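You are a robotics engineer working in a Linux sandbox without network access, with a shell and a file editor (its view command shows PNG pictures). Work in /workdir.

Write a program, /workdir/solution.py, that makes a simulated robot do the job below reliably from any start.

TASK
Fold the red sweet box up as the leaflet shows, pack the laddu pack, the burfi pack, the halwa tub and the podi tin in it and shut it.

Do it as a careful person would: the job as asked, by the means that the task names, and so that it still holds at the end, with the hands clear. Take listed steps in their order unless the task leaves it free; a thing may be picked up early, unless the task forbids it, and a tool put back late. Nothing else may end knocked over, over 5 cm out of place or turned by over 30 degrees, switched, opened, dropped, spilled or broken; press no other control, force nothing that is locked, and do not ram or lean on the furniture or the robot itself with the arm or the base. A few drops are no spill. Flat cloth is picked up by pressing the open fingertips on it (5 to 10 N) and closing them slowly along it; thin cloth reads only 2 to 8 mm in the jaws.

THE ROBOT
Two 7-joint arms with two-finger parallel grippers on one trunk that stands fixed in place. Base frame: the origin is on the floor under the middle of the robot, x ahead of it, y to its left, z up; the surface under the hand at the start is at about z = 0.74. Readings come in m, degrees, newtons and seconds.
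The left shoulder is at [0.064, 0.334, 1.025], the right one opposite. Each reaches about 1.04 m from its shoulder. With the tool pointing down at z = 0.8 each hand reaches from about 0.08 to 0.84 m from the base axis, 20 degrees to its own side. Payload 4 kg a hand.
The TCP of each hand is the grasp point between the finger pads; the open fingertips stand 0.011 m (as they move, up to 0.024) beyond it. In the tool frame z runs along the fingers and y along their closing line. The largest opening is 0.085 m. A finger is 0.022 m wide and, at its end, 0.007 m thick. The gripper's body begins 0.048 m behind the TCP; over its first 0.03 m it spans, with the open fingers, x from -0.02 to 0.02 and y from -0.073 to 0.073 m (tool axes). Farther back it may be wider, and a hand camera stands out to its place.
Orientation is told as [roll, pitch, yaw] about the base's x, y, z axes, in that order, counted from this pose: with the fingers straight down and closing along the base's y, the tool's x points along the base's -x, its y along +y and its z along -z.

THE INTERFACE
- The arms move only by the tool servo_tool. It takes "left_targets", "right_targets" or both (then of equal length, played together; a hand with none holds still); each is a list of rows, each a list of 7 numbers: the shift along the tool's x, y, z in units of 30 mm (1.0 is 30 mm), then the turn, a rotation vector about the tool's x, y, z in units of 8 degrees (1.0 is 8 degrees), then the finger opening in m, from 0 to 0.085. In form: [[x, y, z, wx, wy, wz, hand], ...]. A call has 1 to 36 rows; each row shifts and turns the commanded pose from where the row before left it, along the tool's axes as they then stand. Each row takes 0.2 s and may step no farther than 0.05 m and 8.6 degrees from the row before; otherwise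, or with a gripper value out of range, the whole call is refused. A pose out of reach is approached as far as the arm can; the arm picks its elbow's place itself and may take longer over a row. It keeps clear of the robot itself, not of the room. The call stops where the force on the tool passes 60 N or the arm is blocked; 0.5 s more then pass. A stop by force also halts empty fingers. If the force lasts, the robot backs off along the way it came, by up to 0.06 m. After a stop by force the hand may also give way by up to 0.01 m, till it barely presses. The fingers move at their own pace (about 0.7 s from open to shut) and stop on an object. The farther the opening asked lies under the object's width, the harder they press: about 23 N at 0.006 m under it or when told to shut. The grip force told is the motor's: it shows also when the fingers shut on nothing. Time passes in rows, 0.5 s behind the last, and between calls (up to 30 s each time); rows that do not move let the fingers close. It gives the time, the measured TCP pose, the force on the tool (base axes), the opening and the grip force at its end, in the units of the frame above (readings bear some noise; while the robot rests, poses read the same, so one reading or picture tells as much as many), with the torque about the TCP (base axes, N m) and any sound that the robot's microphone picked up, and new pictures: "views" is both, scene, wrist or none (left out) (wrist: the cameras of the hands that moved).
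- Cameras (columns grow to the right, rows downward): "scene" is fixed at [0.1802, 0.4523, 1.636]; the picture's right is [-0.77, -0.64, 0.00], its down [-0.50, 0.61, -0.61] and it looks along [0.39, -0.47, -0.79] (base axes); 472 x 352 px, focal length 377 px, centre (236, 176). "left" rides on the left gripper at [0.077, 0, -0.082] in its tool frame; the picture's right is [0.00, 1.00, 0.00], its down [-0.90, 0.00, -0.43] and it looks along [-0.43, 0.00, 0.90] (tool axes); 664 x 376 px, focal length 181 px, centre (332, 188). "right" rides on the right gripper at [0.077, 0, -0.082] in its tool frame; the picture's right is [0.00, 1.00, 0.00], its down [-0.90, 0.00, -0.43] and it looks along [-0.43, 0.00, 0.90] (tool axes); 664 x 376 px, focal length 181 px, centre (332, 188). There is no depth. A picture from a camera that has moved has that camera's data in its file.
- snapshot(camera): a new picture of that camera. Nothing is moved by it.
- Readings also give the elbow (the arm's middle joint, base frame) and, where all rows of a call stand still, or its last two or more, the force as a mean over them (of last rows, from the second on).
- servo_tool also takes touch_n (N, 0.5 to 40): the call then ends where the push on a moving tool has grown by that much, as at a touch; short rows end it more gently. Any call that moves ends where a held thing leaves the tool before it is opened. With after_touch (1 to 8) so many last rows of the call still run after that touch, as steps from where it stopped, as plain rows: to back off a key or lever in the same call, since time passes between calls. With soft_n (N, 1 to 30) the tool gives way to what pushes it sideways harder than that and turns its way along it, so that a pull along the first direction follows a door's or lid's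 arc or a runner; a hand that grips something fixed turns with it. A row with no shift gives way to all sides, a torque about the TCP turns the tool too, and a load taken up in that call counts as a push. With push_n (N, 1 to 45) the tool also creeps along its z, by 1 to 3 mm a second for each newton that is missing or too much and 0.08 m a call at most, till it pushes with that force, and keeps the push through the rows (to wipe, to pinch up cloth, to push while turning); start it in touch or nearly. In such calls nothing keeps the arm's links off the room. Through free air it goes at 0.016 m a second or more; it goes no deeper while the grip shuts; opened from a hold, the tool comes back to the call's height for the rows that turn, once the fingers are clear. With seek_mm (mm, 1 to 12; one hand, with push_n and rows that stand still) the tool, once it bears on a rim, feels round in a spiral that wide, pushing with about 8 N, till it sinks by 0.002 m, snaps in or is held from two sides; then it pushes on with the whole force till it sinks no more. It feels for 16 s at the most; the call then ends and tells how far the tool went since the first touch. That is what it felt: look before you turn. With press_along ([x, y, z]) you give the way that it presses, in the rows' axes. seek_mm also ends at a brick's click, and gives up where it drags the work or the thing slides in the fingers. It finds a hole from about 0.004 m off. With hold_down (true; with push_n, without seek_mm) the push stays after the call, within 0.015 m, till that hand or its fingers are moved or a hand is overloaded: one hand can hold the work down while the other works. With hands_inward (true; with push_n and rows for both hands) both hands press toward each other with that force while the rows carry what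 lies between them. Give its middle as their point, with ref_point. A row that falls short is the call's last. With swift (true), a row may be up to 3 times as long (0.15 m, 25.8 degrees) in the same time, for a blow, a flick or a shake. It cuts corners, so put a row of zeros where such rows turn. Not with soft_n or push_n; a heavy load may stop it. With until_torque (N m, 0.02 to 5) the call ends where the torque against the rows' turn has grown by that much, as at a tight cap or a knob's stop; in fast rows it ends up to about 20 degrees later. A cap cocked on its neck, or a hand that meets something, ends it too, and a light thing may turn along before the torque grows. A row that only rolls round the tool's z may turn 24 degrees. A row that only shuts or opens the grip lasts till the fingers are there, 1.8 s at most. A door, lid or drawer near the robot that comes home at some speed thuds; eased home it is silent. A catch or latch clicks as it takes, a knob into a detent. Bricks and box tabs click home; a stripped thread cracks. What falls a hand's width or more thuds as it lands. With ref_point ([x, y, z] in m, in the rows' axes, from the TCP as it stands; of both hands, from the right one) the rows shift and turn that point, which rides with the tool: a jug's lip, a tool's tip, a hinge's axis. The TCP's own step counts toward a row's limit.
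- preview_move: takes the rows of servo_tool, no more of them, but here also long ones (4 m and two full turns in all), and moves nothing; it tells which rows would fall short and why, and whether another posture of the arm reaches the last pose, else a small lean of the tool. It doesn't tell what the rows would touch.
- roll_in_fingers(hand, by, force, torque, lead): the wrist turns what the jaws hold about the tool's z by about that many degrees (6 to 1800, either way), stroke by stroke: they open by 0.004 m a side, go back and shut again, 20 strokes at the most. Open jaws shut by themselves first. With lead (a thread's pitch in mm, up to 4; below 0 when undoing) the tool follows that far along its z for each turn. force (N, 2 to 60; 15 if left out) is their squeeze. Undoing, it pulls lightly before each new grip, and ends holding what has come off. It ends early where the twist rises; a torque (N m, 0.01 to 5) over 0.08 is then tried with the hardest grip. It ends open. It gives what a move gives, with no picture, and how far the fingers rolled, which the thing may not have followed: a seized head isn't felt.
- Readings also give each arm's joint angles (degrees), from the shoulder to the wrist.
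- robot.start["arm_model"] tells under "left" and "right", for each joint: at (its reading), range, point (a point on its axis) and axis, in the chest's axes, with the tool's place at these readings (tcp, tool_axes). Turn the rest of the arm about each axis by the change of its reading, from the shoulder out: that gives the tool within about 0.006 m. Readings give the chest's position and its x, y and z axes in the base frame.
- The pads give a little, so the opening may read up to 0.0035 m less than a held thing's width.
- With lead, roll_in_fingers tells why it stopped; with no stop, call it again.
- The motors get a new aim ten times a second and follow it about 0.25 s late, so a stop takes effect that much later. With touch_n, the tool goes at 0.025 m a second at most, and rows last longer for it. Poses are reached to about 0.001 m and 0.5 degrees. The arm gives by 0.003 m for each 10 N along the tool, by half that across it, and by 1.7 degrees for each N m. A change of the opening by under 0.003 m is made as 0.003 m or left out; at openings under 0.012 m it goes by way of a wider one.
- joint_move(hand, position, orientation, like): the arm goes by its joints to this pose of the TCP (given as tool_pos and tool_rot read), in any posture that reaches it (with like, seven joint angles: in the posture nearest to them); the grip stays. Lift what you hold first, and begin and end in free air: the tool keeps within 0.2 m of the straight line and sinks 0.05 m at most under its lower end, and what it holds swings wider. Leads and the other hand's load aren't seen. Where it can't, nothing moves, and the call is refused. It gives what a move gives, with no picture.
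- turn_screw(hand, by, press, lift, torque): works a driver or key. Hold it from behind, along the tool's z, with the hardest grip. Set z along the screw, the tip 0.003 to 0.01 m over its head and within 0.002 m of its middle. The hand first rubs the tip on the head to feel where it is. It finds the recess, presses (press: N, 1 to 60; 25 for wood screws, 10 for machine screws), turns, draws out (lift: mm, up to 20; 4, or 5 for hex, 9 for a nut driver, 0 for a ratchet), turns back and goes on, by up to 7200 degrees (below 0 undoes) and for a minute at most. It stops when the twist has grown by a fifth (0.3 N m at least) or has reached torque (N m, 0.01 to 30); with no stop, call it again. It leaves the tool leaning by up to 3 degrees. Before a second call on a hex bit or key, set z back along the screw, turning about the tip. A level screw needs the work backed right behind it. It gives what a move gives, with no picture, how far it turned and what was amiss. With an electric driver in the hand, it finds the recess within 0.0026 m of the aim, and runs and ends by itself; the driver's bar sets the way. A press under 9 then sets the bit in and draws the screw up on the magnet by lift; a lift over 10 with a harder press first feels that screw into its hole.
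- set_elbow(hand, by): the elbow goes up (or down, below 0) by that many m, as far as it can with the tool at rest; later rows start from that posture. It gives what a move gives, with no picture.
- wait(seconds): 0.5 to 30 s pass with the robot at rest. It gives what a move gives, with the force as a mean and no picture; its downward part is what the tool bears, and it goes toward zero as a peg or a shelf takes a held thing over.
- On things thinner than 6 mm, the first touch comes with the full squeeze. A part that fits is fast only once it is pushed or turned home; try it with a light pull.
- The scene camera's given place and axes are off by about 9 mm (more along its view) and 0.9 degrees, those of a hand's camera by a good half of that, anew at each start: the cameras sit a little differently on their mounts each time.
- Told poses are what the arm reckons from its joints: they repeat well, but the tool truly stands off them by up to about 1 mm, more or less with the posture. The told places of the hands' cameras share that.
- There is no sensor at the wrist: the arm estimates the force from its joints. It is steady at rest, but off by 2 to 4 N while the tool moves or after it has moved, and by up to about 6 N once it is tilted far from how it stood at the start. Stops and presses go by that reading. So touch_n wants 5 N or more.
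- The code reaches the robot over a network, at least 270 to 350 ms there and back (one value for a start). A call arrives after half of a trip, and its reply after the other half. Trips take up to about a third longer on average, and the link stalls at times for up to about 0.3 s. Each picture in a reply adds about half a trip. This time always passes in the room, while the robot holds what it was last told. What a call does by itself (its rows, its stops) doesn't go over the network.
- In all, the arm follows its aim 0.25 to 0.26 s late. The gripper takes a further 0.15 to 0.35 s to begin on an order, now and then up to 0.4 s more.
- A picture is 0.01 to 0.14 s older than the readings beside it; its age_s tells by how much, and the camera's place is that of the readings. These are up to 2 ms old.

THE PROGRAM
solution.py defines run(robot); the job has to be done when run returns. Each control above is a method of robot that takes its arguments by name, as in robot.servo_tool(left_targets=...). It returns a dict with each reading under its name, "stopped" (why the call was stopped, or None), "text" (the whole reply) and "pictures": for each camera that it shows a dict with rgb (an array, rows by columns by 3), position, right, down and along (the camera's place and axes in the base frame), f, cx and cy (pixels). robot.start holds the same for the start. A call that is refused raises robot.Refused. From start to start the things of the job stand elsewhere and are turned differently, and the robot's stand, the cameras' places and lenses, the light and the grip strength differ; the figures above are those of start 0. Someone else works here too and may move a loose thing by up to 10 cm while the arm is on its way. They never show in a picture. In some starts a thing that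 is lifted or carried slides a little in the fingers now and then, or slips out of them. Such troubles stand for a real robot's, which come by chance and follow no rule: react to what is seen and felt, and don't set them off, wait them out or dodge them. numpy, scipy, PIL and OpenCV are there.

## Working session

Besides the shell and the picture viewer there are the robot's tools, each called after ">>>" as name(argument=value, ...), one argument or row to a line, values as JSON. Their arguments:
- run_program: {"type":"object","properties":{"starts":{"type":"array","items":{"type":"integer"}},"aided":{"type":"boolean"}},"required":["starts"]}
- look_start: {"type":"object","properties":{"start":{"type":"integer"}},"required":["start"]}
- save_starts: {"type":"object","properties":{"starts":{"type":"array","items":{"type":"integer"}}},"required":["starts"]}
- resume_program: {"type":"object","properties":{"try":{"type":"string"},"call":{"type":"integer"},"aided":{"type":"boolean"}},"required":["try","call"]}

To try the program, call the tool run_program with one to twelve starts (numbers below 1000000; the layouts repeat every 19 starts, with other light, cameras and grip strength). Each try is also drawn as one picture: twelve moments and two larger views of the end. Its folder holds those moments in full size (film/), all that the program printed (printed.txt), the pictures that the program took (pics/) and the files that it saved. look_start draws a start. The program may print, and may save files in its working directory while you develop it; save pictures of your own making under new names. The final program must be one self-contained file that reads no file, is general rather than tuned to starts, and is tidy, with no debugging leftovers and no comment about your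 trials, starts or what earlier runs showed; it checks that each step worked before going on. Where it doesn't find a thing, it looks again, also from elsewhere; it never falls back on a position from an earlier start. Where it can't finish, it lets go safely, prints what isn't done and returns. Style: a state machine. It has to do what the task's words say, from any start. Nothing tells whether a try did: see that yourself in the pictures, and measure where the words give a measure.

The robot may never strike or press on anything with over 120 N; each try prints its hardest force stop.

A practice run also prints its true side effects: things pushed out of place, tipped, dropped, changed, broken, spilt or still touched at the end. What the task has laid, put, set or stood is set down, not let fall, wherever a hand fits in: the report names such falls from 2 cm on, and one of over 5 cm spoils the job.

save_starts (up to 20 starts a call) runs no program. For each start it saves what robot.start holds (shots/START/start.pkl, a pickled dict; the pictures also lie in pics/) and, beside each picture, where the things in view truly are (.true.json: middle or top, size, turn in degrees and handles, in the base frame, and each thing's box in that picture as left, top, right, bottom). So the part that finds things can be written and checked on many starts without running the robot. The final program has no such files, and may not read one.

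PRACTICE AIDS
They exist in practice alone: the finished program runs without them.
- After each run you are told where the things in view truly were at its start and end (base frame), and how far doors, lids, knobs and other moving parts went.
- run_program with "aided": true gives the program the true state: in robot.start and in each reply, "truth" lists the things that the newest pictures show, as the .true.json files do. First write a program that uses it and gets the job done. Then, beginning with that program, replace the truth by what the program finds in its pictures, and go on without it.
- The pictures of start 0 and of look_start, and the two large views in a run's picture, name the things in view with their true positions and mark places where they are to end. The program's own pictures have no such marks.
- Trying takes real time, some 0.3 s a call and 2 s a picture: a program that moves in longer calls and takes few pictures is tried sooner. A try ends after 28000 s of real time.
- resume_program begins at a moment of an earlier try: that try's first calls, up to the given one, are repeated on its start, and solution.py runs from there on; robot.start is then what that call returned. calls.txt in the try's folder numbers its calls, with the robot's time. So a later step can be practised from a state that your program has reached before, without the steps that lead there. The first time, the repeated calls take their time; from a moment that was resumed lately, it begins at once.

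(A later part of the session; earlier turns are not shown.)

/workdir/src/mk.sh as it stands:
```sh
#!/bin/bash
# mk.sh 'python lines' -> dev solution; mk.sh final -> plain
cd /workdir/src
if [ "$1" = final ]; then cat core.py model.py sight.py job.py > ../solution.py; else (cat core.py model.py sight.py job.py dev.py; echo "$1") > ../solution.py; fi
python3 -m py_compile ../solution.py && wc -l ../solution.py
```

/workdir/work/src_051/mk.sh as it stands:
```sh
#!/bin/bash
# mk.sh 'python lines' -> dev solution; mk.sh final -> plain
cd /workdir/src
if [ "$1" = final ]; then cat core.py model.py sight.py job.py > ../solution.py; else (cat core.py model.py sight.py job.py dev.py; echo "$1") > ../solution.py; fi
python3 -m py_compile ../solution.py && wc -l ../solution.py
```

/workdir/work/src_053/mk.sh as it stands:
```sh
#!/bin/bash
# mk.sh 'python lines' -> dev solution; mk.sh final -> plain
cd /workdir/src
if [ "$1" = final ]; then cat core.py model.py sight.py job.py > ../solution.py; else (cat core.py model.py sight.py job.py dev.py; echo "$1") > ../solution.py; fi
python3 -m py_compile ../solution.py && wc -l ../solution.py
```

```bash
cd /workdir/src; ./mk.sh 'TRUST=False'; cat ../work/dry.py; cat ../work/drylib.py; python3 -m pyflakes ../solution.py 2>/dev/null | head
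```

```text
1608 ../solution.py
exec(open('/workdir/work/drylib.py').read())
FIT=Box.fit
tot={}
for n in map(int,sys.argv[1:]):
    st=pickle.load(open(f'/workdir/shots/{n}/start.pkl','rb')); T=truth(n); b=T['red sweet box']; S=site_truth(T)
    find_sweet=lambda v,sw,*a: S.get(sw)
    r=Fake(st); J=Dry(r); J.names=[]; J.mv=[]; r.tag='survey'
    V=[View(st['pictures'][h],J.cameras[h],hulls_of(st)) for h in HANDS]
    Box.fit=FIT; B=Box(x=b['centre'][0]*1000,y=b['centre'][1]*1000,yaw=wrap(b['yaw']+90)).fit(V,cameras=list(J.cameras.values()))[0]; Box.search=lambda *a:B; Box.fit=lambda *a,**k:(B,1)
    J.run()
    print(n,'box %.0f %.0f %.0f'%(B['x'],B['y'],B['yaw']),'edge',J.layout.edge,'tray',J.layout.tray,{k:tuple(int(x) for x in v) for k,v in J.sites.items()},' '.join(J.mv),'calls',r.calls,'t %.0f'%(r.rows*.2+r.calls),'snaps',r.snaps)
    for k,v in r.worst.items(): tot.setdefault(k,[]).append((n,round(float(v[1]))))
for k,v in tot.items(): print(k,' '.join(f'{a}:{b}' for a,b in v))
"""Dry run: kinematic mock of the robot, scripted box state. usage: dry.py starts..."""
import sys, inspect as insp
exec(open('/workdir/work/lib.py').read())
exec(open('/workdir/src/job.py').read())
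from scipy.spatial import cKDTree
src=open('/workdir/work/geo.py').read(); exec(src[src.index('def boxpts'):src.index('def short')])
def rod3(ax,a):
    K=np.array([[0,-ax[2],ax[1]],[ax[2],0,-ax[0]],[-ax[1],ax[0],0]]); a=math.radians(a)
    return np.eye(3)+math.sin(a)*K+(1-math.cos(a))*K@K
def fk(c,q):
    R=np.eye(3); t=np.zeros(3); P=[];A=[]
    for p,ax,a in zip(c.points,c.axes,q-c.rest):
        P.append(R@p+t); A.append(R@ax); S=rod3(ax/np.linalg.norm(ax),a); t=R@(p-S@p)+t; R=R@S
    return R@c.place+t,R@c.tool,np.array(P),np.array(A)
def ik(c,q,p,R):
    q=q.copy()
    for i in range(30):
        a,T,P,A=fk(c,q); e=np.append(p-a,200*Rotation.from_matrix(R@T.T).as_rotvec())
        if np.abs(e).max()<.3: break
        J=np.vstack([np.cross(A,a-P).T,200*A.T]); J[:,2]=0
        d=np.degrees(np.linalg.solve(J.T@J+20*np.eye(7),J.T@e)); q+=d*min(1,15/max(1e-9,np.abs(d).max()))
    return q,np.abs(e).max()
GC={}
def cloud(w):
    k=int(round(w/12))*12
    if k not in GC: G=gripper(min(85,k)); GC[k]=np.vstack([v[::5] for v in G.values()])
    return GC[k]
def seg(a,b,c,d):
    s=np.linspace(0,1,14)[:,None]; return np.linalg.norm((a+(b-a)*s)[:,None]-(c+(d-c)*s)[None],axis=-1).min()
class Fake:
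    class Refused(Exception): pass
    def __init__(s,st):
        s.start=st; s.ch={h:Chain(st,h) for h in HANDS}; s.P={h:pose_of(st,h) for h in HANDS}; s.g={h:85. for h in HANDS}
        s.q={h:vec(*st[h+'_joint angles']) for h in HANDS}; s.calls=0; s.rows=0; s.snaps=0; s.worst={}; s.tag=''; s.gap={}
    def rep(s,text='',stopped=None):
        r={'text':text,'stopped':stopped}; s.calls+=1
        for h in HANDS:
            r[h+'_tool_pos']=list(s.P[h][0]/1000); r[h+'_tool_rot']=list(Rotation.from_matrix(s.P[h][1]@TOOL_DOWN).as_euler('xyz',degrees=True))
            r[h+'_opening']=s.g[h]/1000; r[h+'_joint angles']=list(s.q[h])
        return r
    def flag(s,key,val,bad):
        if bad>0:
            fn=next((f.function for f in insp.stack(0) if f.function in FN),'?')
            k=(s.tag,fn,key)
            if k not in s.worst or bad>s.worst[k][0]: s.worst[k]=(bad,val)
    def check(s,h,err):
        q=s.q[h]; E=fk(s.ch[h],q)[2]
        s.flag(h[0]+'.err',err,err-2); s.flag(h[0]+'.j4',q[3],max(q[3]-141,10-q[3])); s.flag(h[0]+'.j6',q[5],max(q[5]-112,8-q[5]))
        s.flag(h[0]+'.j7',q[6],abs(q[6])-168); s.flag(h[0]+'.j5',q[4],abs(q[4])-160)
        if h=='left': s.flag('l.ey',E[3][1],E[3][1]-475)
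        T={k:s.P[k][0]+s.P[k][1][:,2]*tip_reach(s.g[k]) for k in HANDS}; W={k:s.P[k][0]-s.P[k][1][:,2]*309 for k in HANDS}
        if seg(T['left'],W['left'],T['right'],W['right'])<220:
            C=[cloud(s.g[k])@s.P[k][1].T+T[k] for k in HANDS]; d=cKDTree(C[0]).query(C[1],distance_upper_bound=60)[0].min(); s.flag('hands',d,22-d)
        EL={k:fk(s.ch[k],s.q[k])[2][3] for k in HANDS}
        d=min(seg(W['left'],EL['left'],W['right'],EL['right']),seg(W['left'],EL['left'],W['right'],T['right']),seg(W['right'],EL['right'],W['left'],T['left'])); s.flag('arms',d,135-d)
    def servo_tool(s,**k):
        h='left' if 'left_targets' in k else 'right'; rows=k[h+'_targets']; json.dumps(k); assert 1<=len(rows)<=36
        fn=[f.function for f in insp.stack(0)]; p,R=s.P[h]; p0=p
        for i,r in enumerate(rows):
            assert np.linalg.norm(r[:3])*30<=50 and np.linalg.norm(r[3:6])*8<=8.6,r
            p=p+R@vec(*r[:3])*30; R=R@turn(vec(*r[3:6])*8); s.g[h]=r[6]*1000; s.P[h]=(p,R); s.rows+=1
            if np.abs(r[:6]).max()>0: s.q[h],err=ik(s.ch[h],s.q[h],p,R); s.check(h,err)
        if 'grip' in fn and s.g[h]<1: s.g[h]=9.5 if 'carry' in fn else 3
        if 'grip' in fn and 'pick' in fn and 'withdraw' not in fn: s.g[h]+=2.6
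        if 'latch_side' in fn and s.g[h]<1: s.g[h]=9.7
        if 'touch_n' in k:
            back=12 if 'alight' in fn or 'feel_edge' in fn or fn[3]=='pack' else 0
            if back: s.P[h]=(p-(p-p0)/np.linalg.norm(p-p0)*back,R); return s.rep(f'stopped in row {len(rows)} as much as was asked','touch')
        return s.rep('click' if 'latch_side' in fn else '')
    def joint_move(s,hand,position,orientation,like):
        h=hand; q0=s.q[h]; R=Rotation.from_euler('xyz',orientation,degrees=True).as_matrix()@TOOL_DOWN; p=vec(*position)*1000
        q1,err=ik(s.ch[h],vec(*like),p,R); z=min(p[2],s.P[h][0][2])
        for t in np.linspace(0,1,9)[1:]:
            s.q[h]=q0+(q1-q0)*t; s.P[h]=fk(s.ch[h],s.q[h])[:2]; s.check(h,err); s.flag(h[0]+'.jmlow',s.P[h][0][2]-764,190-(s.P[h][0][2]-764))
        s.P[h]=(p,R); s.rows+=10; return s.rep()
    def wait(s,seconds): s.rows+=seconds*5; return s.rep()
FN={n for n in vars(Job) if n not in ('way','offset','hover','local','run','attempt')}
def site_truth(T):
    return {sw:Frame(*(vec(*T[sw.name]['centre'][:2])*1000),748,T[sw.name]['yaw']) for sw in SWEETS if sw.name in T}
AFTER={'raise the lid':dict(lid=30),'start the front crease':dict(front=25,lid=40),'lift the back wall':dict(back=30,lid=38),'stand the back wall up':dict(back=78,lid=-12),'stand the front wall up':dict(front=79),'fold the tuck flap':dict(tuck=67),'shut the lid':dict(lid=91,tuck=89)}
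for h in HANDS:
    AFTER[f'fold the {h} ears in']={f'{h} front ear':81,f'{h} back ear':81}; AFTER[f'fold the {h} wing in']={f'{h} wing':89}
    AFTER[f'roll the {h} wall over and latch it']={f'{h} outer':90,f'{h} top':93,f'{h} inner':87,'back':90,'front':89}
class Dry(Job):
    def views(s,hands=HANDS):
        s.robot.snaps+=len(hands); s.robot.calls+=len(hands)
        return V if insp.stack(0)[1].function=='views_around' else []
    def measure(s,*a,**k): return True
    def inspect(s,g):
        b=s.box; Box.trace_ear=lambda b,v,n:b[n]; s.count_packed=lambda v:None; Job.inspect(s,g); s.box=b
    def attempt(s,name,act,g):
        s.robot.tag=name[:22]; s.names.append(name); super().attempt(name,act,g); s.box=s.box.but(AFTER.get(name,{}))
        for sw in SWEETS:
            if name.endswith(sw.name): s.packed.add(sw)
    def slide(s,sh): s.mv.append('s%.0f'%np.linalg.norm(sh)); super().slide(sh)
    def swivel(s,a): s.mv.append('r%.0f'%a); super().swivel(a)
```

```bash
cd /workdir/work; sed -i 's/Box.fit=lambda \*a,\*\*k:(B,1)/Box.fit=lambda *a,**k:(B,np.ones(100,bool))/' dry.py; sed -i "s/if 'latch_side' in fn and s.g\[h\]<1: s.g\[h\]=9.7/if ('latch_side' in fn) and s.g[h]<1: s.g[h]=9.7/" drylib.py; time python3 dry.py 6 12 2>&1 | tail -30
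```

```text
The box is folded, packed and shut.
6 box 521 147 113 edge 300.0 tray -114.50366194174546 {'first': (408, 245), 'back': (408, 245), 'open': (460, 140), 'far': (510, 90), 'near': (440, 90)} s91 r-45 r-45 r-23 s71 s117 calls 505 t 1164 snaps 120
The box is folded, packed and shut.
12 box 420 230 -0 edge 245.0 tray -16.357819641544594 {'first': (353, 245), 'back': (353, 245), 'open': (460, 238), 'far': (521, 113), 'near': (440, 113)} s68 s107 calls 446 t 1044 snaps 104
('fold the right ears in', 'fold_ear', 'r.j6') 6:1 12:8
('fold the right ears in', 'fold_ear', 'r.j7') 6:-187 12:-172
('roll the left wall ove', 'latch_side', 'l.j7') 6:-183 12:-183
('roll the left wall ove', 'withdraw', 'l.j7') 6:-181 12:-181
('fold the tuck flap', 'fold_tuck', 'hands') 6:9 12:9
('pack the laddu pack', 'withdraw', 'hands') 6:16 12:16
('shut the lid', 'shut', 'hands') 6:13 12:13
('fold the left ears in', 'fold_ear', 'l.ey') 12:515
('fold the left ears in', 'withdraw', 'l.ey') 12:497
real	0m12.754s
user	0m12.624s
sys	0m0.162s
```

>>> run_program(
  starts=[12,6,14,16,5,13,22,27,29,34,37,20],
  aided=true,
)

```text
start 12: the program ran to its end; ended at 1431 s after 547 calls; force stops 0; side effects: none; picture: runs/055_start12/film.png
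truly, at the start (base frame, m): red sweet box middle [0.425, 0.23, 0.741], turned -90.0 degrees; laddu pack middle [0.313, -0.153, 0.758], turned 95.0 degrees; red sweet box inside top [0.429, 0.23, 0.743], turned -90.0 degrees; burfi pack middle [0.396, -0.062, 0.758], turned 95.0 degrees; halwa tub middle [0.306, -0.067, 0.758], turned 95.0 degrees; podi tin middle [0.403, -0.149, 0.758], turned 95.0 degrees; red sweet box back wall middle [0.511, 0.23, 0.741], turned to -0.0 degrees (shut 90.0, open 0.0); red sweet box left back ear middle [0.509, 0.351, 0.741], turned to 0.0 degrees (shut 90.0, open 0.0); red sweet box left outer wall middle [0.424, 0.356, 0.741], turned to -0.0 degrees (shut 90.0, open 0.0); red sweet box left wall top middle [0.424, 0.386, 0.741], turned to 0.0 degrees (shut 90.0, open 0.0); red sweet box front wall middle [0.338, 0.229, 0.741], turned to 0.0 degrees (shut 90.0, open 0.0); red sweet box lid middle [0.596, 0.23, 0.741], turned to -0.0 degrees (shut 90.0, open 0.0); red sweet box left lid wing middle [0.597, 0.337, 0.741], turned to 0.0 degrees (shut 90.0, open 0.0); red sweet box left inner wall middle [0.424, 0.417, 0.741], turned to 0.0 degrees (shut 90.0, open 0.0); red sweet box left front ear middle [0.339, 0.35, 0.741], turned to -0.0 degrees (shut 90.0, open 0.0); red sweet box right back ear middle [0.51, 0.109, 0.741], turned to 0.0 degrees (shut 90.0, open 0.0)
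truly, at the end (base frame, m): red sweet box inside top [0.441, 0.117, 0.743], turned -90.0 degrees; red sweet box lid middle [0.438, 0.116, 0.794], turned to 91.5 degrees (shut 90.0, open 0.0); red sweet box right wall top middle [0.438, 0.021, 0.797], turned to 84.5 degrees (shut 90.0, open 0.0); red sweet box left wall top middle [0.436, 0.212, 0.796], turned to 92.7 degrees (shut 90.0, open 0.0); red sweet box right lid wing middle [0.438, 0.029, 0.774], turned to 89.4 degrees (shut 90.0, open 0.0); red sweet box right inner wall middle [0.438, 0.025, 0.77], turned to 94.7 degrees (shut 90.0, open 0.0); red sweet box back wall middle [0.496, 0.117, 0.769], turned to 90.8 degrees (shut 90.0, open 0.0); red sweet box right outer wall middle [0.438, 0.018, 0.769], turned to 89.5 degrees (shut 90.0, open 0.0); red sweet box left lid wing middle [0.436, 0.204, 0.774], turned to 89.2 degrees (shut 90.0, open 0.0); red sweet box left outer wall middle [0.436, 0.215, 0.769], turned to 89.5 degrees (shut 90.0, open 0.0); red sweet box front wall middle [0.378, 0.116, 0.769], turned to 89.4 degrees (shut 90.0, open 0.0); red sweet box tuck flap middle [0.381, 0.116, 0.768], turned to 88.0 degrees (shut 90.0, open 0.0); red sweet box left inner wall middle [0.436, 0.208, 0.769], turned to 86.5 degrees (shut 90.0, open 0.0); draining board middle [0.354, -0.108, 0.744], turned 95.0 degrees; sweet box leaflet middle [0.801, 0.191, 0.873], turned -95.0 degrees
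truly, parts that move: red sweet box back wall turns from 90 (shut) to 0 (open) degrees: -0 at the start, -0 to 140.5 on the way, 90.8 at the end; red sweet box left back ear turns from 90 (shut) to 0 (open) degrees: 0 at the start, -12.3 to 147.6 on the way, 89.5 at the end; red sweet box left outer wall turns from 90 (shut) to 0 (open) degrees: -0 at the start, -0 to 90.5 on the way, 89.5 at the end; red sweet box left wall top turns from 90 (shut) to 0 (open) degrees: 0 at the start, 0 to 94.2 on the way, 92.7 at the end; red sweet box front wall turns from 90 (shut) to 0 (open) degrees: 0 at the start, 0 to 137.9 on the way, 89.4 at the end; red sweet box lid turns from 90 (shut) to 0 (open) degrees: -0 at the start, -47.4 to 91.5 on the way, 91.5 at the end; red sweet box left lid wing turns from 90 (shut) to 0 (open) degrees: 0 at the start, -1.6 to 151.5 on the way, 89.2 at the end; red sweet box left inner wall turns from 90 (shut) to 0 (open) degrees: 0 at the start, 0 to 122 on the way, 86.5 at the end
The box is folded, packed and shut.
wall 1537 s, calls 547

start 6: the program ran to its end; ended at 1567 s after 598 calls; force stops 0; side effects: none; picture: runs/055_start6/film.png
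truly, at the start (base frame, m): red sweet box middle [0.517, 0.152, 0.741], turned 23.0 degrees; laddu pack middle [0.582, -0.296, 0.758], turned 135.0 degrees; red sweet box inside top [0.515, 0.156, 0.743], turned 23.0 degrees; burfi pack middle [0.587, -0.173, 0.758], turned 135.0 degrees; halwa tub middle [0.52, -0.234, 0.758], turned 135.0 degrees; podi tin middle [0.648, -0.235, 0.758], turned 135.0 degrees; draining board middle [0.584, -0.235, 0.744], turned 135.0 degrees; red sweet box front wall middle [0.551, 0.073, 0.741], turned to 0.0 degrees (shut 90.0, open 0.0); red sweet box back wall middle [0.483, 0.232, 0.741], turned to -0.0 degrees (shut 90.0, open 0.0); red sweet box right outer wall middle [0.633, 0.202, 0.741], turned to -0.0 degrees (shut 90.0, open 0.0); red sweet box left outer wall middle [0.401, 0.102, 0.741], turned to -0.0 degrees (shut 90.0, open 0.0); red sweet box right front ear middle [0.662, 0.122, 0.741], turned to -0.0 degrees (shut 90.0, open 0.0); red sweet box left front ear middle [0.44, 0.026, 0.741], turned to -0.0 degrees (shut 90.0, open 0.0); red sweet box right back ear middle [0.594, 0.278, 0.741], turned to 0.0 degrees (shut 90.0, open 0.0); red sweet box right wall top middle [0.661, 0.214, 0.741], turned to 0.0 degrees (shut 90.0, open 0.0); red sweet box left back ear middle [0.372, 0.183, 0.741], turned to 0.0 degrees (shut 90.0, open 0.0)
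truly, at the end (base frame, m): red sweet box inside top [0.442, 0.09, 0.743], turned -90.0 degrees; red sweet box lid middle [0.439, 0.09, 0.794], turned to 91.5 degrees (shut 90.0, open 0.0); red sweet box right wall top middle [0.438, -0.005, 0.797], turned to 90.1 degrees (shut 90.0, open 0.0); red sweet box left wall top middle [0.438, 0.185, 0.796], turned to 92.3 degrees (shut 90.0, open 0.0); red sweet box right lid wing middle [0.438, 0.003, 0.774], turned to 89.2 degrees (shut 90.0, open 0.0); red sweet box right inner wall middle [0.438, -0.001, 0.769], turned to 89.2 degrees (shut 90.0, open 0.0); red sweet box back wall middle [0.496, 0.09, 0.769], turned to 90.8 degrees (shut 90.0, open 0.0); red sweet box right outer wall middle [0.438, -0.008, 0.769], turned to 89.5 degrees (shut 90.0, open 0.0); red sweet box left lid wing middle [0.438, 0.177, 0.774], turned to 88.9 degrees (shut 90.0, open 0.0); red sweet box left outer wall middle [0.438, 0.189, 0.769], turned to 89.5 degrees (shut 90.0, open 0.0); red sweet box left inner wall middle [0.438, 0.181, 0.769], turned to 87.0 degrees (shut 90.0, open 0.0); red sweet box front wall middle [0.378, 0.09, 0.769], turned to 89.4 degrees (shut 90.0, open 0.0); red sweet box tuck flap middle [0.382, 0.09, 0.768], turned to 88.0 degrees (shut 90.0, open 0.0); draining board middle [0.584, -0.235, 0.744], turned 135.0 degrees; sweet box leaflet middle [0.85, 0.13, 0.873], turned -90.0 degrees
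truly, parts that move: red sweet box front wall turns from 90 (shut) to 0 (open) degrees: 0 at the start, 0 to 138.2 on the way, 89.4 at the end; red sweet box back wall turns from 90 (shut) to 0 (open) degrees: -0 at the start, -0 to 139.5 on the way, 90.8 at the end; red sweet box right outer wall turns from 90 (shut) to 0 (open) degrees: -0 at the start, -0 to 94.1 on the way, 89.5 at the end; red sweet box left outer wall turns from 90 (shut) to 0 (open) degrees: -0 at the start, -0 to 90.5 on the way, 89.5 at the end; red sweet box right front ear turns from 90 (shut) to 0 (open) degrees: -0 at the start, -7.4 to 146.1 on the way, 89.5 at the end; red sweet box left front ear turns from 90 (shut) to 0 (open) degrees: -0 at the start, -7.4 to 148.1 on the way, 89.5 at the end; red sweet box right back ear turns from 90 (shut) to 0 (open) degrees: 0 at the start, -10 to 148.4 on the way, 89.5 at the end; red sweet box right wall top turns from 90 (shut) to 0 (open) degrees: 0 at the start, 0 to 94 on the way, 90.1 at the end
The box is folded, packed and shut.
wall 1681 s, calls 598

start 14: the program ran to its end; ended at 1568 s after 614 calls; force stops 0; side effects: none; picture: runs/055_start14/film.png
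truly, at the start (base frame, m): red sweet box middle [0.362, 0.194, 0.741], turned -117.0 degrees; laddu pack middle [0.352, -0.06, 0.758], turned -75.0 degrees; red sweet box inside top [0.366, 0.192, 0.743], turned -117.0 degrees; burfi pack middle [0.287, -0.165, 0.758], turned -75.0 degrees; halwa tub middle [0.375, -0.144, 0.758], turned -75.0 degrees; podi tin middle [0.264, -0.081, 0.758], turned -75.0 degrees; red sweet box left back ear middle [0.493, 0.263, 0.741], turned to 0.0 degrees (shut 90.0, open 0.0); red sweet box left outer wall middle [0.42, 0.306, 0.741], turned to -0.0 degrees (shut 90.0, open 0.0); red sweet box left wall top middle [0.434, 0.333, 0.741], turned to 0.0 degrees (shut 90.0, open 0.0); red sweet box left inner wall middle [0.447, 0.36, 0.741], turned to 0.0 degrees (shut 90.0, open 0.0); red sweet box left lid wing middle [0.565, 0.21, 0.741], turned to 0.0 degrees (shut 90.0, open 0.0); red sweet box back wall middle [0.439, 0.154, 0.741], turned to -0.0 degrees (shut 90.0, open 0.0); sweet box leaflet middle [0.738, 0.314, 0.873], turned -75.0 degrees; red sweet box left front ear middle [0.341, 0.34, 0.741], turned to -0.0 degrees (shut 90.0, open 0.0); red sweet box lid middle [0.515, 0.116, 0.741], turned to -0.0 degrees (shut 90.0, open 0.0); red sweet box right lid wing middle [0.467, 0.02, 0.741], turned to 0.0 degrees (shut 90.0, open 0.0)
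truly, at the end (base frame, m): red sweet box inside top [0.444, 0.123, 0.743], turned -91.0 degrees; red sweet box lid middle [0.441, 0.123, 0.794], turned to 91.5 degrees (shut 90.0, open 0.0); red sweet box right wall top middle [0.439, 0.027, 0.797], turned to 89.2 degrees (shut 90.0, open 0.0); red sweet box left wall top middle [0.441, 0.218, 0.796], turned to 92.3 degrees (shut 90.0, open 0.0); red sweet box right lid wing middle [0.439, 0.035, 0.774], turned to 89.5 degrees (shut 90.0, open 0.0); red sweet box right inner wall middle [0.439, 0.031, 0.77], turned to 90.1 degrees (shut 90.0, open 0.0); red sweet box back wall middle [0.499, 0.122, 0.769], turned to 90.9 degrees (shut 90.0, open 0.0); red sweet box right outer wall middle [0.439, 0.024, 0.769], turned to 89.5 degrees (shut 90.0, open 0.0); red sweet box left lid wing middle [0.441, 0.21, 0.774], turned to 89.4 degrees (shut 90.0, open 0.0); red sweet box left outer wall middle [0.441, 0.221, 0.769], turned to 89.5 degrees (shut 90.0, open 0.0); red sweet box left inner wall middle [0.441, 0.214, 0.769], turned to 87.0 degrees (shut 90.0, open 0.0); red sweet box front wall middle [0.381, 0.123, 0.769], turned to 89.4 degrees (shut 90.0, open 0.0); red sweet box tuck flap middle [0.384, 0.123, 0.768], turned to 88.0 degrees (shut 90.0, open 0.0); sweet box leaflet middle [0.738, 0.314, 0.873], turned -75.0 degrees; draining board middle [0.32, -0.113, 0.744], turned -75.0 degrees
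truly, parts that move: red sweet box left back ear turns from 90 (shut) to 0 (open) degrees: 0 at the start, -11.8 to 148.9 on the way, 89.5 at the end; red sweet box left outer wall turns from 90 (shut) to 0 (open) degrees: -0 at the start, -0 to 90.6 on the way, 89.5 at the end; red sweet box left wall top turns from 90 (shut) to 0 (open) degrees: 0 at the start, 0 to 94.1 on the way, 92.3 at the end; red sweet box left inner wall turns from 90 (shut) to 0 (open) degrees: 0 at the start, 0 to 123.4 on the way, 87 at the end; red sweet box left lid wing turns from 90 (shut) to 0 (open) degrees: 0 at the start, -1.5 to 151.7 on the way, 89.4 at the end; red sweet box back wall turns from 90 (shut) to 0 (open) degrees: -0 at the start, -0 to 140.3 on the way, 90.9 at the end; red sweet box left front ear turns from 90 (shut) to 0 (open) degrees: -0 at the start, -8.1 to 146.3 on the way, 89.5 at the end; red sweet box lid turns from 90 (shut) to 0 (open) degrees: -0 at the start, -47.6 to 91.5 on the way, 91.5 at the end
Setback in 'fold the tuck flap': the tuck flap is not between the fingers.
Setback in 'fold the tuck flap': the tuck flap is not between the fingers.
The box is folded, packed and shut.
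wall 1685 s, calls 614

start 16: the program ran to its end; ended at 1614 s after 601 calls; force stops 0; side effects: none; picture: runs/055_start16/film.png
truly, at the start (base frame, m): red sweet box middle [0.524, 0.079, 0.741], turned -122.0 degrees; laddu pack middle [0.46, -0.266, 0.758], turned 106.0 degrees; red sweet box inside top [0.527, 0.077, 0.743], turned -122.0 degrees; burfi pack middle [0.524, -0.161, 0.758], turned 106.0 degrees; halwa tub middle [0.437, -0.182, 0.758], turned 106.0 degrees; podi tin middle [0.548, -0.245, 0.758], turned 106.0 degrees; red sweet box front wall middle [0.451, 0.125, 0.741], turned to 0.0 degrees (shut 90.0, open 0.0); red sweet box left outer wall middle [0.591, 0.186, 0.741], turned to -0.0 degrees (shut 90.0, open 0.0); red sweet box back wall middle [0.597, 0.033, 0.741], turned to -0.0 degrees (shut 90.0, open 0.0); red sweet box left front ear middle [0.516, 0.227, 0.741], turned to -0.0 degrees (shut 90.0, open 0.0); red sweet box left wall top middle [0.607, 0.212, 0.741], turned to 0.0 degrees (shut 90.0, open 0.0); red sweet box left back ear middle [0.66, 0.137, 0.741], turned to 0.0 degrees (shut 90.0, open 0.0); draining board middle [0.492, -0.213, 0.744], turned 106.0 degrees; red sweet box left inner wall middle [0.623, 0.238, 0.741], turned to 0.0 degrees (shut 90.0, open 0.0); red sweet box right outer wall middle [0.457, -0.028, 0.741], turned to -0.0 degrees (shut 90.0, open 0.0); red sweet box right front ear middle [0.388, 0.022, 0.741], turned to -0.0 degrees (shut 90.0, open 0.0)
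truly, at the end (base frame, m): red sweet box inside top [0.441, 0.091, 0.743], turned -90.0 degrees; red sweet box lid middle [0.438, 0.091, 0.794], turned to 91.5 degrees (shut 90.0, open 0.0); red sweet box right wall top middle [0.437, -0.004, 0.797], turned to 86.8 degrees (shut 90.0, open 0.0); red sweet box left wall top middle [0.437, 0.187, 0.796], turned to 92.5 degrees (shut 90.0, open 0.0); red sweet box right lid wing middle [0.437, 0.004, 0.774], turned to 88.9 degrees (shut 90.0, open 0.0); red sweet box right inner wall middle [0.437, 0.0, 0.77], turned to 92.5 degrees (shut 90.0, open 0.0); red sweet box back wall middle [0.496, 0.091, 0.769], turned to 90.8 degrees (shut 90.0, open 0.0); red sweet box right outer wall middle [0.437, -0.007, 0.769], turned to 89.5 degrees (shut 90.0, open 0.0); red sweet box left lid wing middle [0.437, 0.179, 0.774], turned to 88.9 degrees (shut 90.0, open 0.0); red sweet box left outer wall middle [0.437, 0.19, 0.769], turned to 89.5 degrees (shut 90.0, open 0.0); red sweet box left inner wall middle [0.437, 0.183, 0.769], turned to 86.7 degrees (shut 90.0, open 0.0); red sweet box front wall middle [0.378, 0.092, 0.769], turned to 89.3 degrees (shut 90.0, open 0.0); red sweet box tuck flap middle [0.381, 0.092, 0.768], turned to 88.0 degrees (shut 90.0, open 0.0); draining board middle [0.492, -0.213, 0.744], turned 106.0 degrees
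truly, parts that move: red sweet box front wall turns from 90 (shut) to 0 (open) degrees: 0 at the start, 0 to 138.2 on the way, 89.3 at the end; red sweet box left outer wall turns from 90 (shut) to 0 (open) degrees: -0 at the start, -0 to 90.5 on the way, 89.5 at the end; red sweet box back wall turns from 90 (shut) to 0 (open) degrees: -0 at the start, -0 to 139.3 on the way, 90.8 at the end; red sweet box left front ear turns from 90 (shut) to 0 (open) degrees: -0 at the start, -7.4 to 147.4 on the way, 89.5 at the end; red sweet box left wall top turns from 90 (shut) to 0 (open) degrees: 0 at the start, 0 to 94.1 on the way, 92.5 at the end; red sweet box left back ear turns from 90 (shut) to 0 (open) degrees: 0 at the start, -9.6 to 149.1 on the way, 89.5 at the end; red sweet box left inner wall turns from 90 (shut) to 0 (open) degrees: 0 at the start, 0 to 122 on the way, 86.7 at the end; red sweet box right outer wall turns from 90 (shut) to 0 (open) degrees: -0 at the start, -0 to 94.5 on the way, 89.5 at the end
The box is folded, packed and shut.
wall 1742 s, calls 601

start 5: the program ran to its end; ended at 1669 s after 622 calls; force stops 0; side effects: none; picture: runs/055_start5/film.png
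truly, at the start (base frame, m): red sweet box middle [0.505, 0.222, 0.741], turned -113.0 degrees; laddu pack middle [0.573, -0.06, 0.758], turned -12.0 degrees; red sweet box inside top [0.509, 0.221, 0.743], turned -113.0 degrees; burfi pack middle [0.637, -0.165, 0.758], turned -12.0 degrees; halwa tub middle [0.659, -0.078, 0.758], turned -12.0 degrees; podi tin middle [0.552, -0.147, 0.758], turned -12.0 degrees; draining board middle [0.605, -0.112, 0.744], turned -12.0 degrees; red sweet box back wall middle [0.585, 0.188, 0.741], turned to -0.0 degrees (shut 90.0, open 0.0); red sweet box front wall middle [0.426, 0.256, 0.741], turned to 0.0 degrees (shut 90.0, open 0.0); red sweet box right outer wall middle [0.455, 0.107, 0.741], turned to -0.0 degrees (shut 90.0, open 0.0); red sweet box right back ear middle [0.536, 0.078, 0.741], turned to 0.0 degrees (shut 90.0, open 0.0); red sweet box right wall top middle [0.443, 0.078, 0.741], turned to 0.0 degrees (shut 90.0, open 0.0); red sweet box right front ear middle [0.379, 0.145, 0.741], turned to -0.0 degrees (shut 90.0, open 0.0); red sweet box left outer wall middle [0.554, 0.338, 0.741], turned to -0.0 degrees (shut 90.0, open 0.0); red sweet box lid middle [0.663, 0.155, 0.741], turned to -0.0 degrees (shut 90.0, open 0.0); red sweet box left back ear middle [0.631, 0.3, 0.741], turned to 0.0 degrees (shut 90.0, open 0.0)
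truly, at the end (base frame, m): red sweet box lid middle [0.436, 0.117, 0.794], turned to 91.5 degrees (shut 90.0, open 0.0); red sweet box right wall top middle [0.435, 0.022, 0.797], turned to 87.2 degrees (shut 90.0, open 0.0); red sweet box left wall top middle [0.435, 0.212, 0.796], turned to 92.6 degrees (shut 90.0, open 0.0); red sweet box right lid wing middle [0.436, 0.03, 0.774], turned to 88.9 degrees (shut 90.0, open 0.0); red sweet box right inner wall middle [0.435, 0.026, 0.77], turned to 92.0 degrees (shut 90.0, open 0.0); red sweet box back wall middle [0.494, 0.117, 0.769], turned to 90.8 degrees (shut 90.0, open 0.0); red sweet box right outer wall middle [0.436, 0.019, 0.769], turned to 89.5 degrees (shut 90.0, open 0.0); red sweet box left lid wing middle [0.435, 0.205, 0.774], turned to 89.1 degrees (shut 90.0, open 0.0); red sweet box left outer wall middle [0.435, 0.216, 0.769], turned to 89.5 degrees (shut 90.0, open 0.0); red sweet box left inner wall middle [0.435, 0.209, 0.769], turned to 86.6 degrees (shut 90.0, open 0.0); red sweet box front wall middle [0.376, 0.117, 0.769], turned to 89.3 degrees (shut 90.0, open 0.0); red sweet box tuck flap middle [0.379, 0.117, 0.768], turned to 88.0 degrees (shut 90.0, open 0.0); draining board middle [0.605, -0.112, 0.744], turned -12.0 degrees
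truly, parts that move: red sweet box back wall turns from 90 (shut) to 0 (open) degrees: -0 at the start, -0 to 140.3 on the way, 90.8 at the end; red sweet box front wall turns from 90 (shut) to 0 (open) degrees: 0 at the start, 0 to 137.4 on the way, 89.3 at the end; red sweet box right outer wall turns from 90 (shut) to 0 (open) degrees: -0 at the start, -0 to 90.7 on the way, 89.5 at the end; red sweet box right back ear turns from 90 (shut) to 0 (open) degrees: 0 at the start, -1 to 148.8 on the way, 89.5 at the end; red sweet box right wall top turns from 90 (shut) to 0 (open) degrees: 0 at the start, 0 to 94.1 on the way, 87.2 at the end; red sweet box right front ear turns from 90 (shut) to 0 (open) degrees: -0 at the start, -5.7 to 148.9 on the way, 89.5 at the end; red sweet box left outer wall turns from 90 (shut) to 0 (open) degrees: -0 at the start, -0 to 90.4 on the way, 89.5 at the end; red sweet box lid turns from 90 (shut) to 0 (open) degrees: -0 at the start, -47.6 to 91.5 on the way, 91.5 at the end
The box is folded, packed and shut.
wall 1852 s, calls 622

start 13: the program ran to its end; ended at 1535 s after 579 calls; force stops 0; side effects: none; picture: runs/055_start13/film.png
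truly, at the start (base frame, m): red sweet box middle [0.495, 0.112, 0.741], turned -63.0 degrees; laddu pack middle [0.57, -0.191, 0.758], turned 33.0 degrees; red sweet box inside top [0.499, 0.114, 0.743], turned -63.0 degrees; burfi pack middle [0.689, -0.22, 0.758], turned 33.0 degrees; halwa tub middle [0.642, -0.143, 0.758], turned 33.0 degrees; podi tin middle [0.616, -0.268, 0.758], turned 33.0 degrees; red sweet box back wall middle [0.572, 0.152, 0.741], turned to -0.0 degrees (shut 90.0, open 0.0); red sweet box left back ear middle [0.516, 0.259, 0.741], turned to 0.0 degrees (shut 90.0, open 0.0); red sweet box left outer wall middle [0.438, 0.225, 0.741], turned to -0.0 degrees (shut 90.0, open 0.0); red sweet box front wall middle [0.418, 0.073, 0.741], turned to 0.0 degrees (shut 90.0, open 0.0); red sweet box lid middle [0.648, 0.19, 0.741], turned to -0.0 degrees (shut 90.0, open 0.0); red sweet box right back ear middle [0.626, 0.043, 0.741], turned to 0.0 degrees (shut 90.0, open 0.0); red sweet box right outer wall middle [0.552, 0.0, 0.741], turned to -0.0 degrees (shut 90.0, open 0.0); red sweet box left wall top middle [0.424, 0.252, 0.741], turned to 0.0 degrees (shut 90.0, open 0.0); red sweet box left lid wing middle [0.6, 0.286, 0.741], turned to 0.0 degrees (shut 90.0, open 0.0); red sweet box left front ear middle [0.364, 0.181, 0.741], turned to -0.0 degrees (shut 90.0, open 0.0)
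truly, at the end (base frame, m): red sweet box inside top [0.444, 0.09, 0.743], turned -90.0 degrees; red sweet box lid middle [0.44, 0.09, 0.794], turned to 91.5 degrees (shut 90.0, open 0.0); red sweet box right wall top middle [0.439, -0.005, 0.797], turned to 89.2 degrees (shut 90.0, open 0.0); red sweet box left wall top middle [0.44, 0.185, 0.796], turned to 92.3 degrees (shut 90.0, open 0.0); red sweet box right lid wing middle [0.439, 0.003, 0.774], turned to 89.3 degrees (shut 90.0, open 0.0); red sweet box right inner wall middle [0.439, -0.001, 0.77], turned to 90.0 degrees (shut 90.0, open 0.0); red sweet box back wall middle [0.498, 0.09, 0.769], turned to 90.8 degrees (shut 90.0, open 0.0); red sweet box right outer wall middle [0.439, -0.009, 0.769], turned to 89.5 degrees (shut 90.0, open 0.0); red sweet box left lid wing middle [0.44, 0.177, 0.774], turned to 89.5 degrees (shut 90.0, open 0.0); red sweet box left outer wall middle [0.44, 0.189, 0.769], turned to 89.5 degrees (shut 90.0, open 0.0); red sweet box left inner wall middle [0.44, 0.181, 0.769], turned to 86.9 degrees (shut 90.0, open 0.0); red sweet box front wall middle [0.38, 0.09, 0.769], turned to 89.3 degrees (shut 90.0, open 0.0); red sweet box tuck flap middle [0.383, 0.09, 0.768], turned to 88.0 degrees (shut 90.0, open 0.0); draining board middle [0.629, -0.206, 0.744], turned 33.0 degrees
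truly, parts that move: red sweet box back wall turns from 90 (shut) to 0 (open) degrees: -0 at the start, -0.1 to 139.2 on the way, 90.8 at the end; red sweet box left back ear turns from 90 (shut) to 0 (open) degrees: 0 at the start, -9.5 to 145.4 on the way, 89.5 at the end; red sweet box left outer wall turns from 90 (shut) to 0 (open) degrees: -0 at the start, -0 to 90.5 on the way, 89.5 at the end; red sweet box front wall turns from 90 (shut) to 0 (open) degrees: 0 at the start, 0 to 137.3 on the way, 89.3 at the end; red sweet box lid turns from 90 (shut) to 0 (open) degrees: -0 at the start, -45.5 to 91.5 on the way, 91.5 at the end; red sweet box right back ear turns from 90 (shut) to 0 (open) degrees: 0 at the start, -0.9 to 147.1 on the way, 89.5 at the end; red sweet box right outer wall turns from 90 (shut) to 0 (open) degrees: -0 at the start, -0 to 91 on the way, 89.5 at the end; red sweet box left wall top turns from 90 (shut) to 0 (open) degrees: 0 at the start, 0 to 94.1 on the way, 92.3 at the end
The box is folded, packed and shut.
wall 1734 s, calls 579

start 22: the program ran to its end; ended at 1484 s after 575 calls; force stops 0; side effects: none; picture: runs/055_start22/film.png
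truly, at the start (base frame, m): red sweet box middle [0.393, 0.126, 0.741], turned -54.0 degrees; laddu pack middle [0.379, -0.251, 0.758], turned 134.0 degrees; red sweet box inside top [0.396, 0.129, 0.743], turned -54.0 degrees; burfi pack middle [0.385, -0.128, 0.758], turned 134.0 degrees; halwa tub middle [0.319, -0.189, 0.758], turned 134.0 degrees; podi tin middle [0.446, -0.191, 0.758], turned 134.0 degrees; red sweet box back wall middle [0.463, 0.178, 0.741], turned to -0.0 degrees (shut 90.0, open 0.0); red sweet box lid middle [0.531, 0.228, 0.741], turned to -0.0 degrees (shut 90.0, open 0.0); red sweet box right lid wing middle [0.596, 0.143, 0.741], turned to 0.0 degrees (shut 90.0, open 0.0); red sweet box right back ear middle [0.533, 0.079, 0.741], turned to 0.0 degrees (shut 90.0, open 0.0); red sweet box tuck flap middle [0.597, 0.276, 0.741], turned to -0.0 degrees (shut 90.0, open 0.0); red sweet box left lid wing middle [0.469, 0.315, 0.741], turned to 0.0 degrees (shut 90.0, open 0.0); red sweet box left back ear middle [0.39, 0.274, 0.741], turned to 0.0 degrees (shut 90.0, open 0.0); red sweet box right outer wall middle [0.468, 0.025, 0.741], turned to -0.0 degrees (shut 90.0, open 0.0); draining board middle [0.382, -0.19, 0.744], turned 134.0 degrees; red sweet box right wall top middle [0.486, 0.0, 0.741], turned to 0.0 degrees (shut 90.0, open 0.0)
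truly, at the end (base frame, m): red sweet box inside top [0.447, 0.092, 0.743], turned -89.0 degrees; red sweet box lid middle [0.444, 0.092, 0.794], turned to 91.5 degrees (shut 90.0, open 0.0); red sweet box right wall top middle [0.445, -0.003, 0.797], turned to 89.6 degrees (shut 90.0, open 0.0); red sweet box left wall top middle [0.44, 0.187, 0.796], turned to 92.6 degrees (shut 90.0, open 0.0); red sweet box right lid wing middle [0.445, 0.005, 0.774], turned to 89.3 degrees (shut 90.0, open 0.0); red sweet box right inner wall middle [0.445, 0.001, 0.77], turned to 89.7 degrees (shut 90.0, open 0.0); red sweet box right outer wall middle [0.445, -0.006, 0.769], turned to 89.5 degrees (shut 90.0, open 0.0); red sweet box back wall middle [0.501, 0.094, 0.769], turned to 90.8 degrees (shut 90.0, open 0.0); red sweet box left lid wing middle [0.441, 0.18, 0.774], turned to 89.0 degrees (shut 90.0, open 0.0); red sweet box left outer wall middle [0.44, 0.191, 0.769], turned to 89.5 degrees (shut 90.0, open 0.0); red sweet box front wall middle [0.384, 0.091, 0.769], turned to 89.4 degrees (shut 90.0, open 0.0); red sweet box tuck flap middle [0.387, 0.091, 0.768], turned to 88.0 degrees (shut 90.0, open 0.0); red sweet box left inner wall middle [0.441, 0.184, 0.769], turned to 86.7 degrees (shut 90.0, open 0.0); draining board middle [0.382, -0.19, 0.744], turned 134.0 degrees; sweet box leaflet middle [0.801, 0.145, 0.873], turned -103.0 degrees
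truly, parts that move: red sweet box back wall turns from 90 (shut) to 0 (open) degrees: -0 at the start, -0 to 140.9 on the way, 90.8 at the end; red sweet box lid turns from 90 (shut) to 0 (open) degrees: -0 at the start, -48.3 to 91.5 on the way, 91.5 at the end; red sweet box right lid wing turns from 90 (shut) to 0 (open) degrees: 0 at the start, 0 to 152 on the way, 89.3 at the end; red sweet box right back ear turns from 90 (shut) to 0 (open) degrees: 0 at the start, -0.9 to 149 on the way, 89.5 at the end; red sweet box tuck flap turns from 90 (shut) to 0 (open) degrees: -0 at the start, -19 to 118.6 on the way, 88 at the end; red sweet box left lid wing turns from 90 (shut) to 0 (open) degrees: 0 at the start, -1.3 to 151.3 on the way, 89 at the end; red sweet box left back ear turns from 90 (shut) to 0 (open) degrees: 0 at the start, -13 to 147.5 on the way, 89.5 at the end; red sweet box right outer wall turns from 90 (shut) to 0 (open) degrees: -0 at the start, -0 to 90.9 on the way, 89.5 at the end
The box is folded, packed and shut.
wall 1624 s, calls 575

start 27: the program ran to its end; ended at 1479 s after 574 calls; force stops 0; side effects: none; picture: runs/055_start27/film.png
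truly, at the start (base frame, m): red sweet box middle [0.443, 0.01, 0.741], turned -74.0 degrees; laddu pack middle [0.416, -0.339, 0.758], turned 70.0 degrees; red sweet box inside top [0.446, 0.011, 0.743], turned -74.0 degrees; burfi pack middle [0.529, -0.29, 0.758], turned 70.0 degrees; halwa tub middle [0.446, -0.257, 0.758], turned 70.0 degrees; podi tin middle [0.5, -0.372, 0.758], turned 70.0 degrees; red sweet box front wall middle [0.36, -0.013, 0.741], turned to 0.0 degrees (shut 90.0, open 0.0); red sweet box left front ear middle [0.328, 0.103, 0.741], turned to -0.0 degrees (shut 90.0, open 0.0); red sweet box left outer wall middle [0.408, 0.131, 0.741], turned to -0.0 degrees (shut 90.0, open 0.0); red sweet box left wall top middle [0.4, 0.161, 0.741], turned to 0.0 degrees (shut 90.0, open 0.0); red sweet box back wall middle [0.526, 0.034, 0.741], turned to -0.0 degrees (shut 90.0, open 0.0); red sweet box left inner wall middle [0.392, 0.19, 0.741], turned to 0.0 degrees (shut 90.0, open 0.0); red sweet box left back ear middle [0.492, 0.15, 0.741], turned to 0.0 degrees (shut 90.0, open 0.0); red sweet box right front ear middle [0.394, -0.129, 0.741], turned to -0.0 degrees (shut 90.0, open 0.0); red sweet box right outer wall middle [0.477, -0.111, 0.741], turned to -0.0 degrees (shut 90.0, open 0.0); draining board middle [0.473, -0.314, 0.744], turned 70.0 degrees
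truly, at the end (base frame, m): red sweet box inside top [0.449, 0.09, 0.743], turned -89.0 degrees; red sweet box lid middle [0.446, 0.09, 0.794], turned to 91.5 degrees (shut 90.0, open 0.0); red sweet box right wall top middle [0.447, -0.005, 0.797], turned to 89.8 degrees (shut 90.0, open 0.0); red sweet box left wall top middle [0.443, 0.185, 0.796], turned to 92.3 degrees (shut 90.0, open 0.0); red sweet box right lid wing middle [0.447, 0.003, 0.774], turned to 89.0 degrees (shut 90.0, open 0.0); red sweet box right inner wall middle [0.447, -0.001, 0.77], turned to 89.4 degrees (shut 90.0, open 0.0); red sweet box right outer wall middle [0.447, -0.008, 0.769], turned to 89.5 degrees (shut 90.0, open 0.0); red sweet box back wall middle [0.504, 0.091, 0.769], turned to 90.8 degrees (shut 90.0, open 0.0); red sweet box left lid wing middle [0.444, 0.177, 0.774], turned to 88.9 degrees (shut 90.0, open 0.0); red sweet box left outer wall middle [0.443, 0.189, 0.769], turned to 89.5 degrees (shut 90.0, open 0.0); red sweet box front wall middle [0.386, 0.089, 0.769], turned to 89.4 degrees (shut 90.0, open 0.0); red sweet box left inner wall middle [0.443, 0.181, 0.769], turned to 87.0 degrees (shut 90.0, open 0.0); red sweet box tuck flap middle [0.389, 0.089, 0.768], turned to 88.0 degrees (shut 90.0, open 0.0); sweet box leaflet middle [0.85, 0.152, 0.873], turned -79.0 degrees; draining board middle [0.473, -0.314, 0.744], turned 70.0 degrees
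truly, parts that move: red sweet box front wall turns from 90 (shut) to 0 (open) degrees: 0 at the start, 0 to 138.9 on the way, 89.4 at the end; red sweet box left front ear turns from 90 (shut) to 0 (open) degrees: -0 at the start, -8.8 to 148.6 on the way, 89.5 at the end; red sweet box left outer wall turns from 90 (shut) to 0 (open) degrees: -0 at the start, -0 to 90.5 on the way, 89.5 at the end; red sweet box left wall top turns from 90 (shut) to 0 (open) degrees: 0 at the start, 0 to 94 on the way, 92.3 at the end; red sweet box back wall turns from 90 (shut) to 0 (open) degrees: -0 at the start, -0.1 to 139.3 on the way, 90.8 at the end; red sweet box left inner wall turns from 90 (shut) to 0 (open) degrees: 0 at the start, 0 to 122.9 on the way, 87 at the end; red sweet box left back ear turns from 90 (shut) to 0 (open) degrees: 0 at the start, -9.6 to 148.6 on the way, 89.5 at the end; red sweet box right front ear turns from 90 (shut) to 0 (open) degrees: -0 at the start, -8.8 to 146.5 on the way, 89.5 at the end
The box is folded, packed and shut.
wall 1594 s, calls 574

start 29: the program ran to its end; ended at 1361 s after 555 calls; force stops 0; side effects: none; picture: runs/055_start29/film.png
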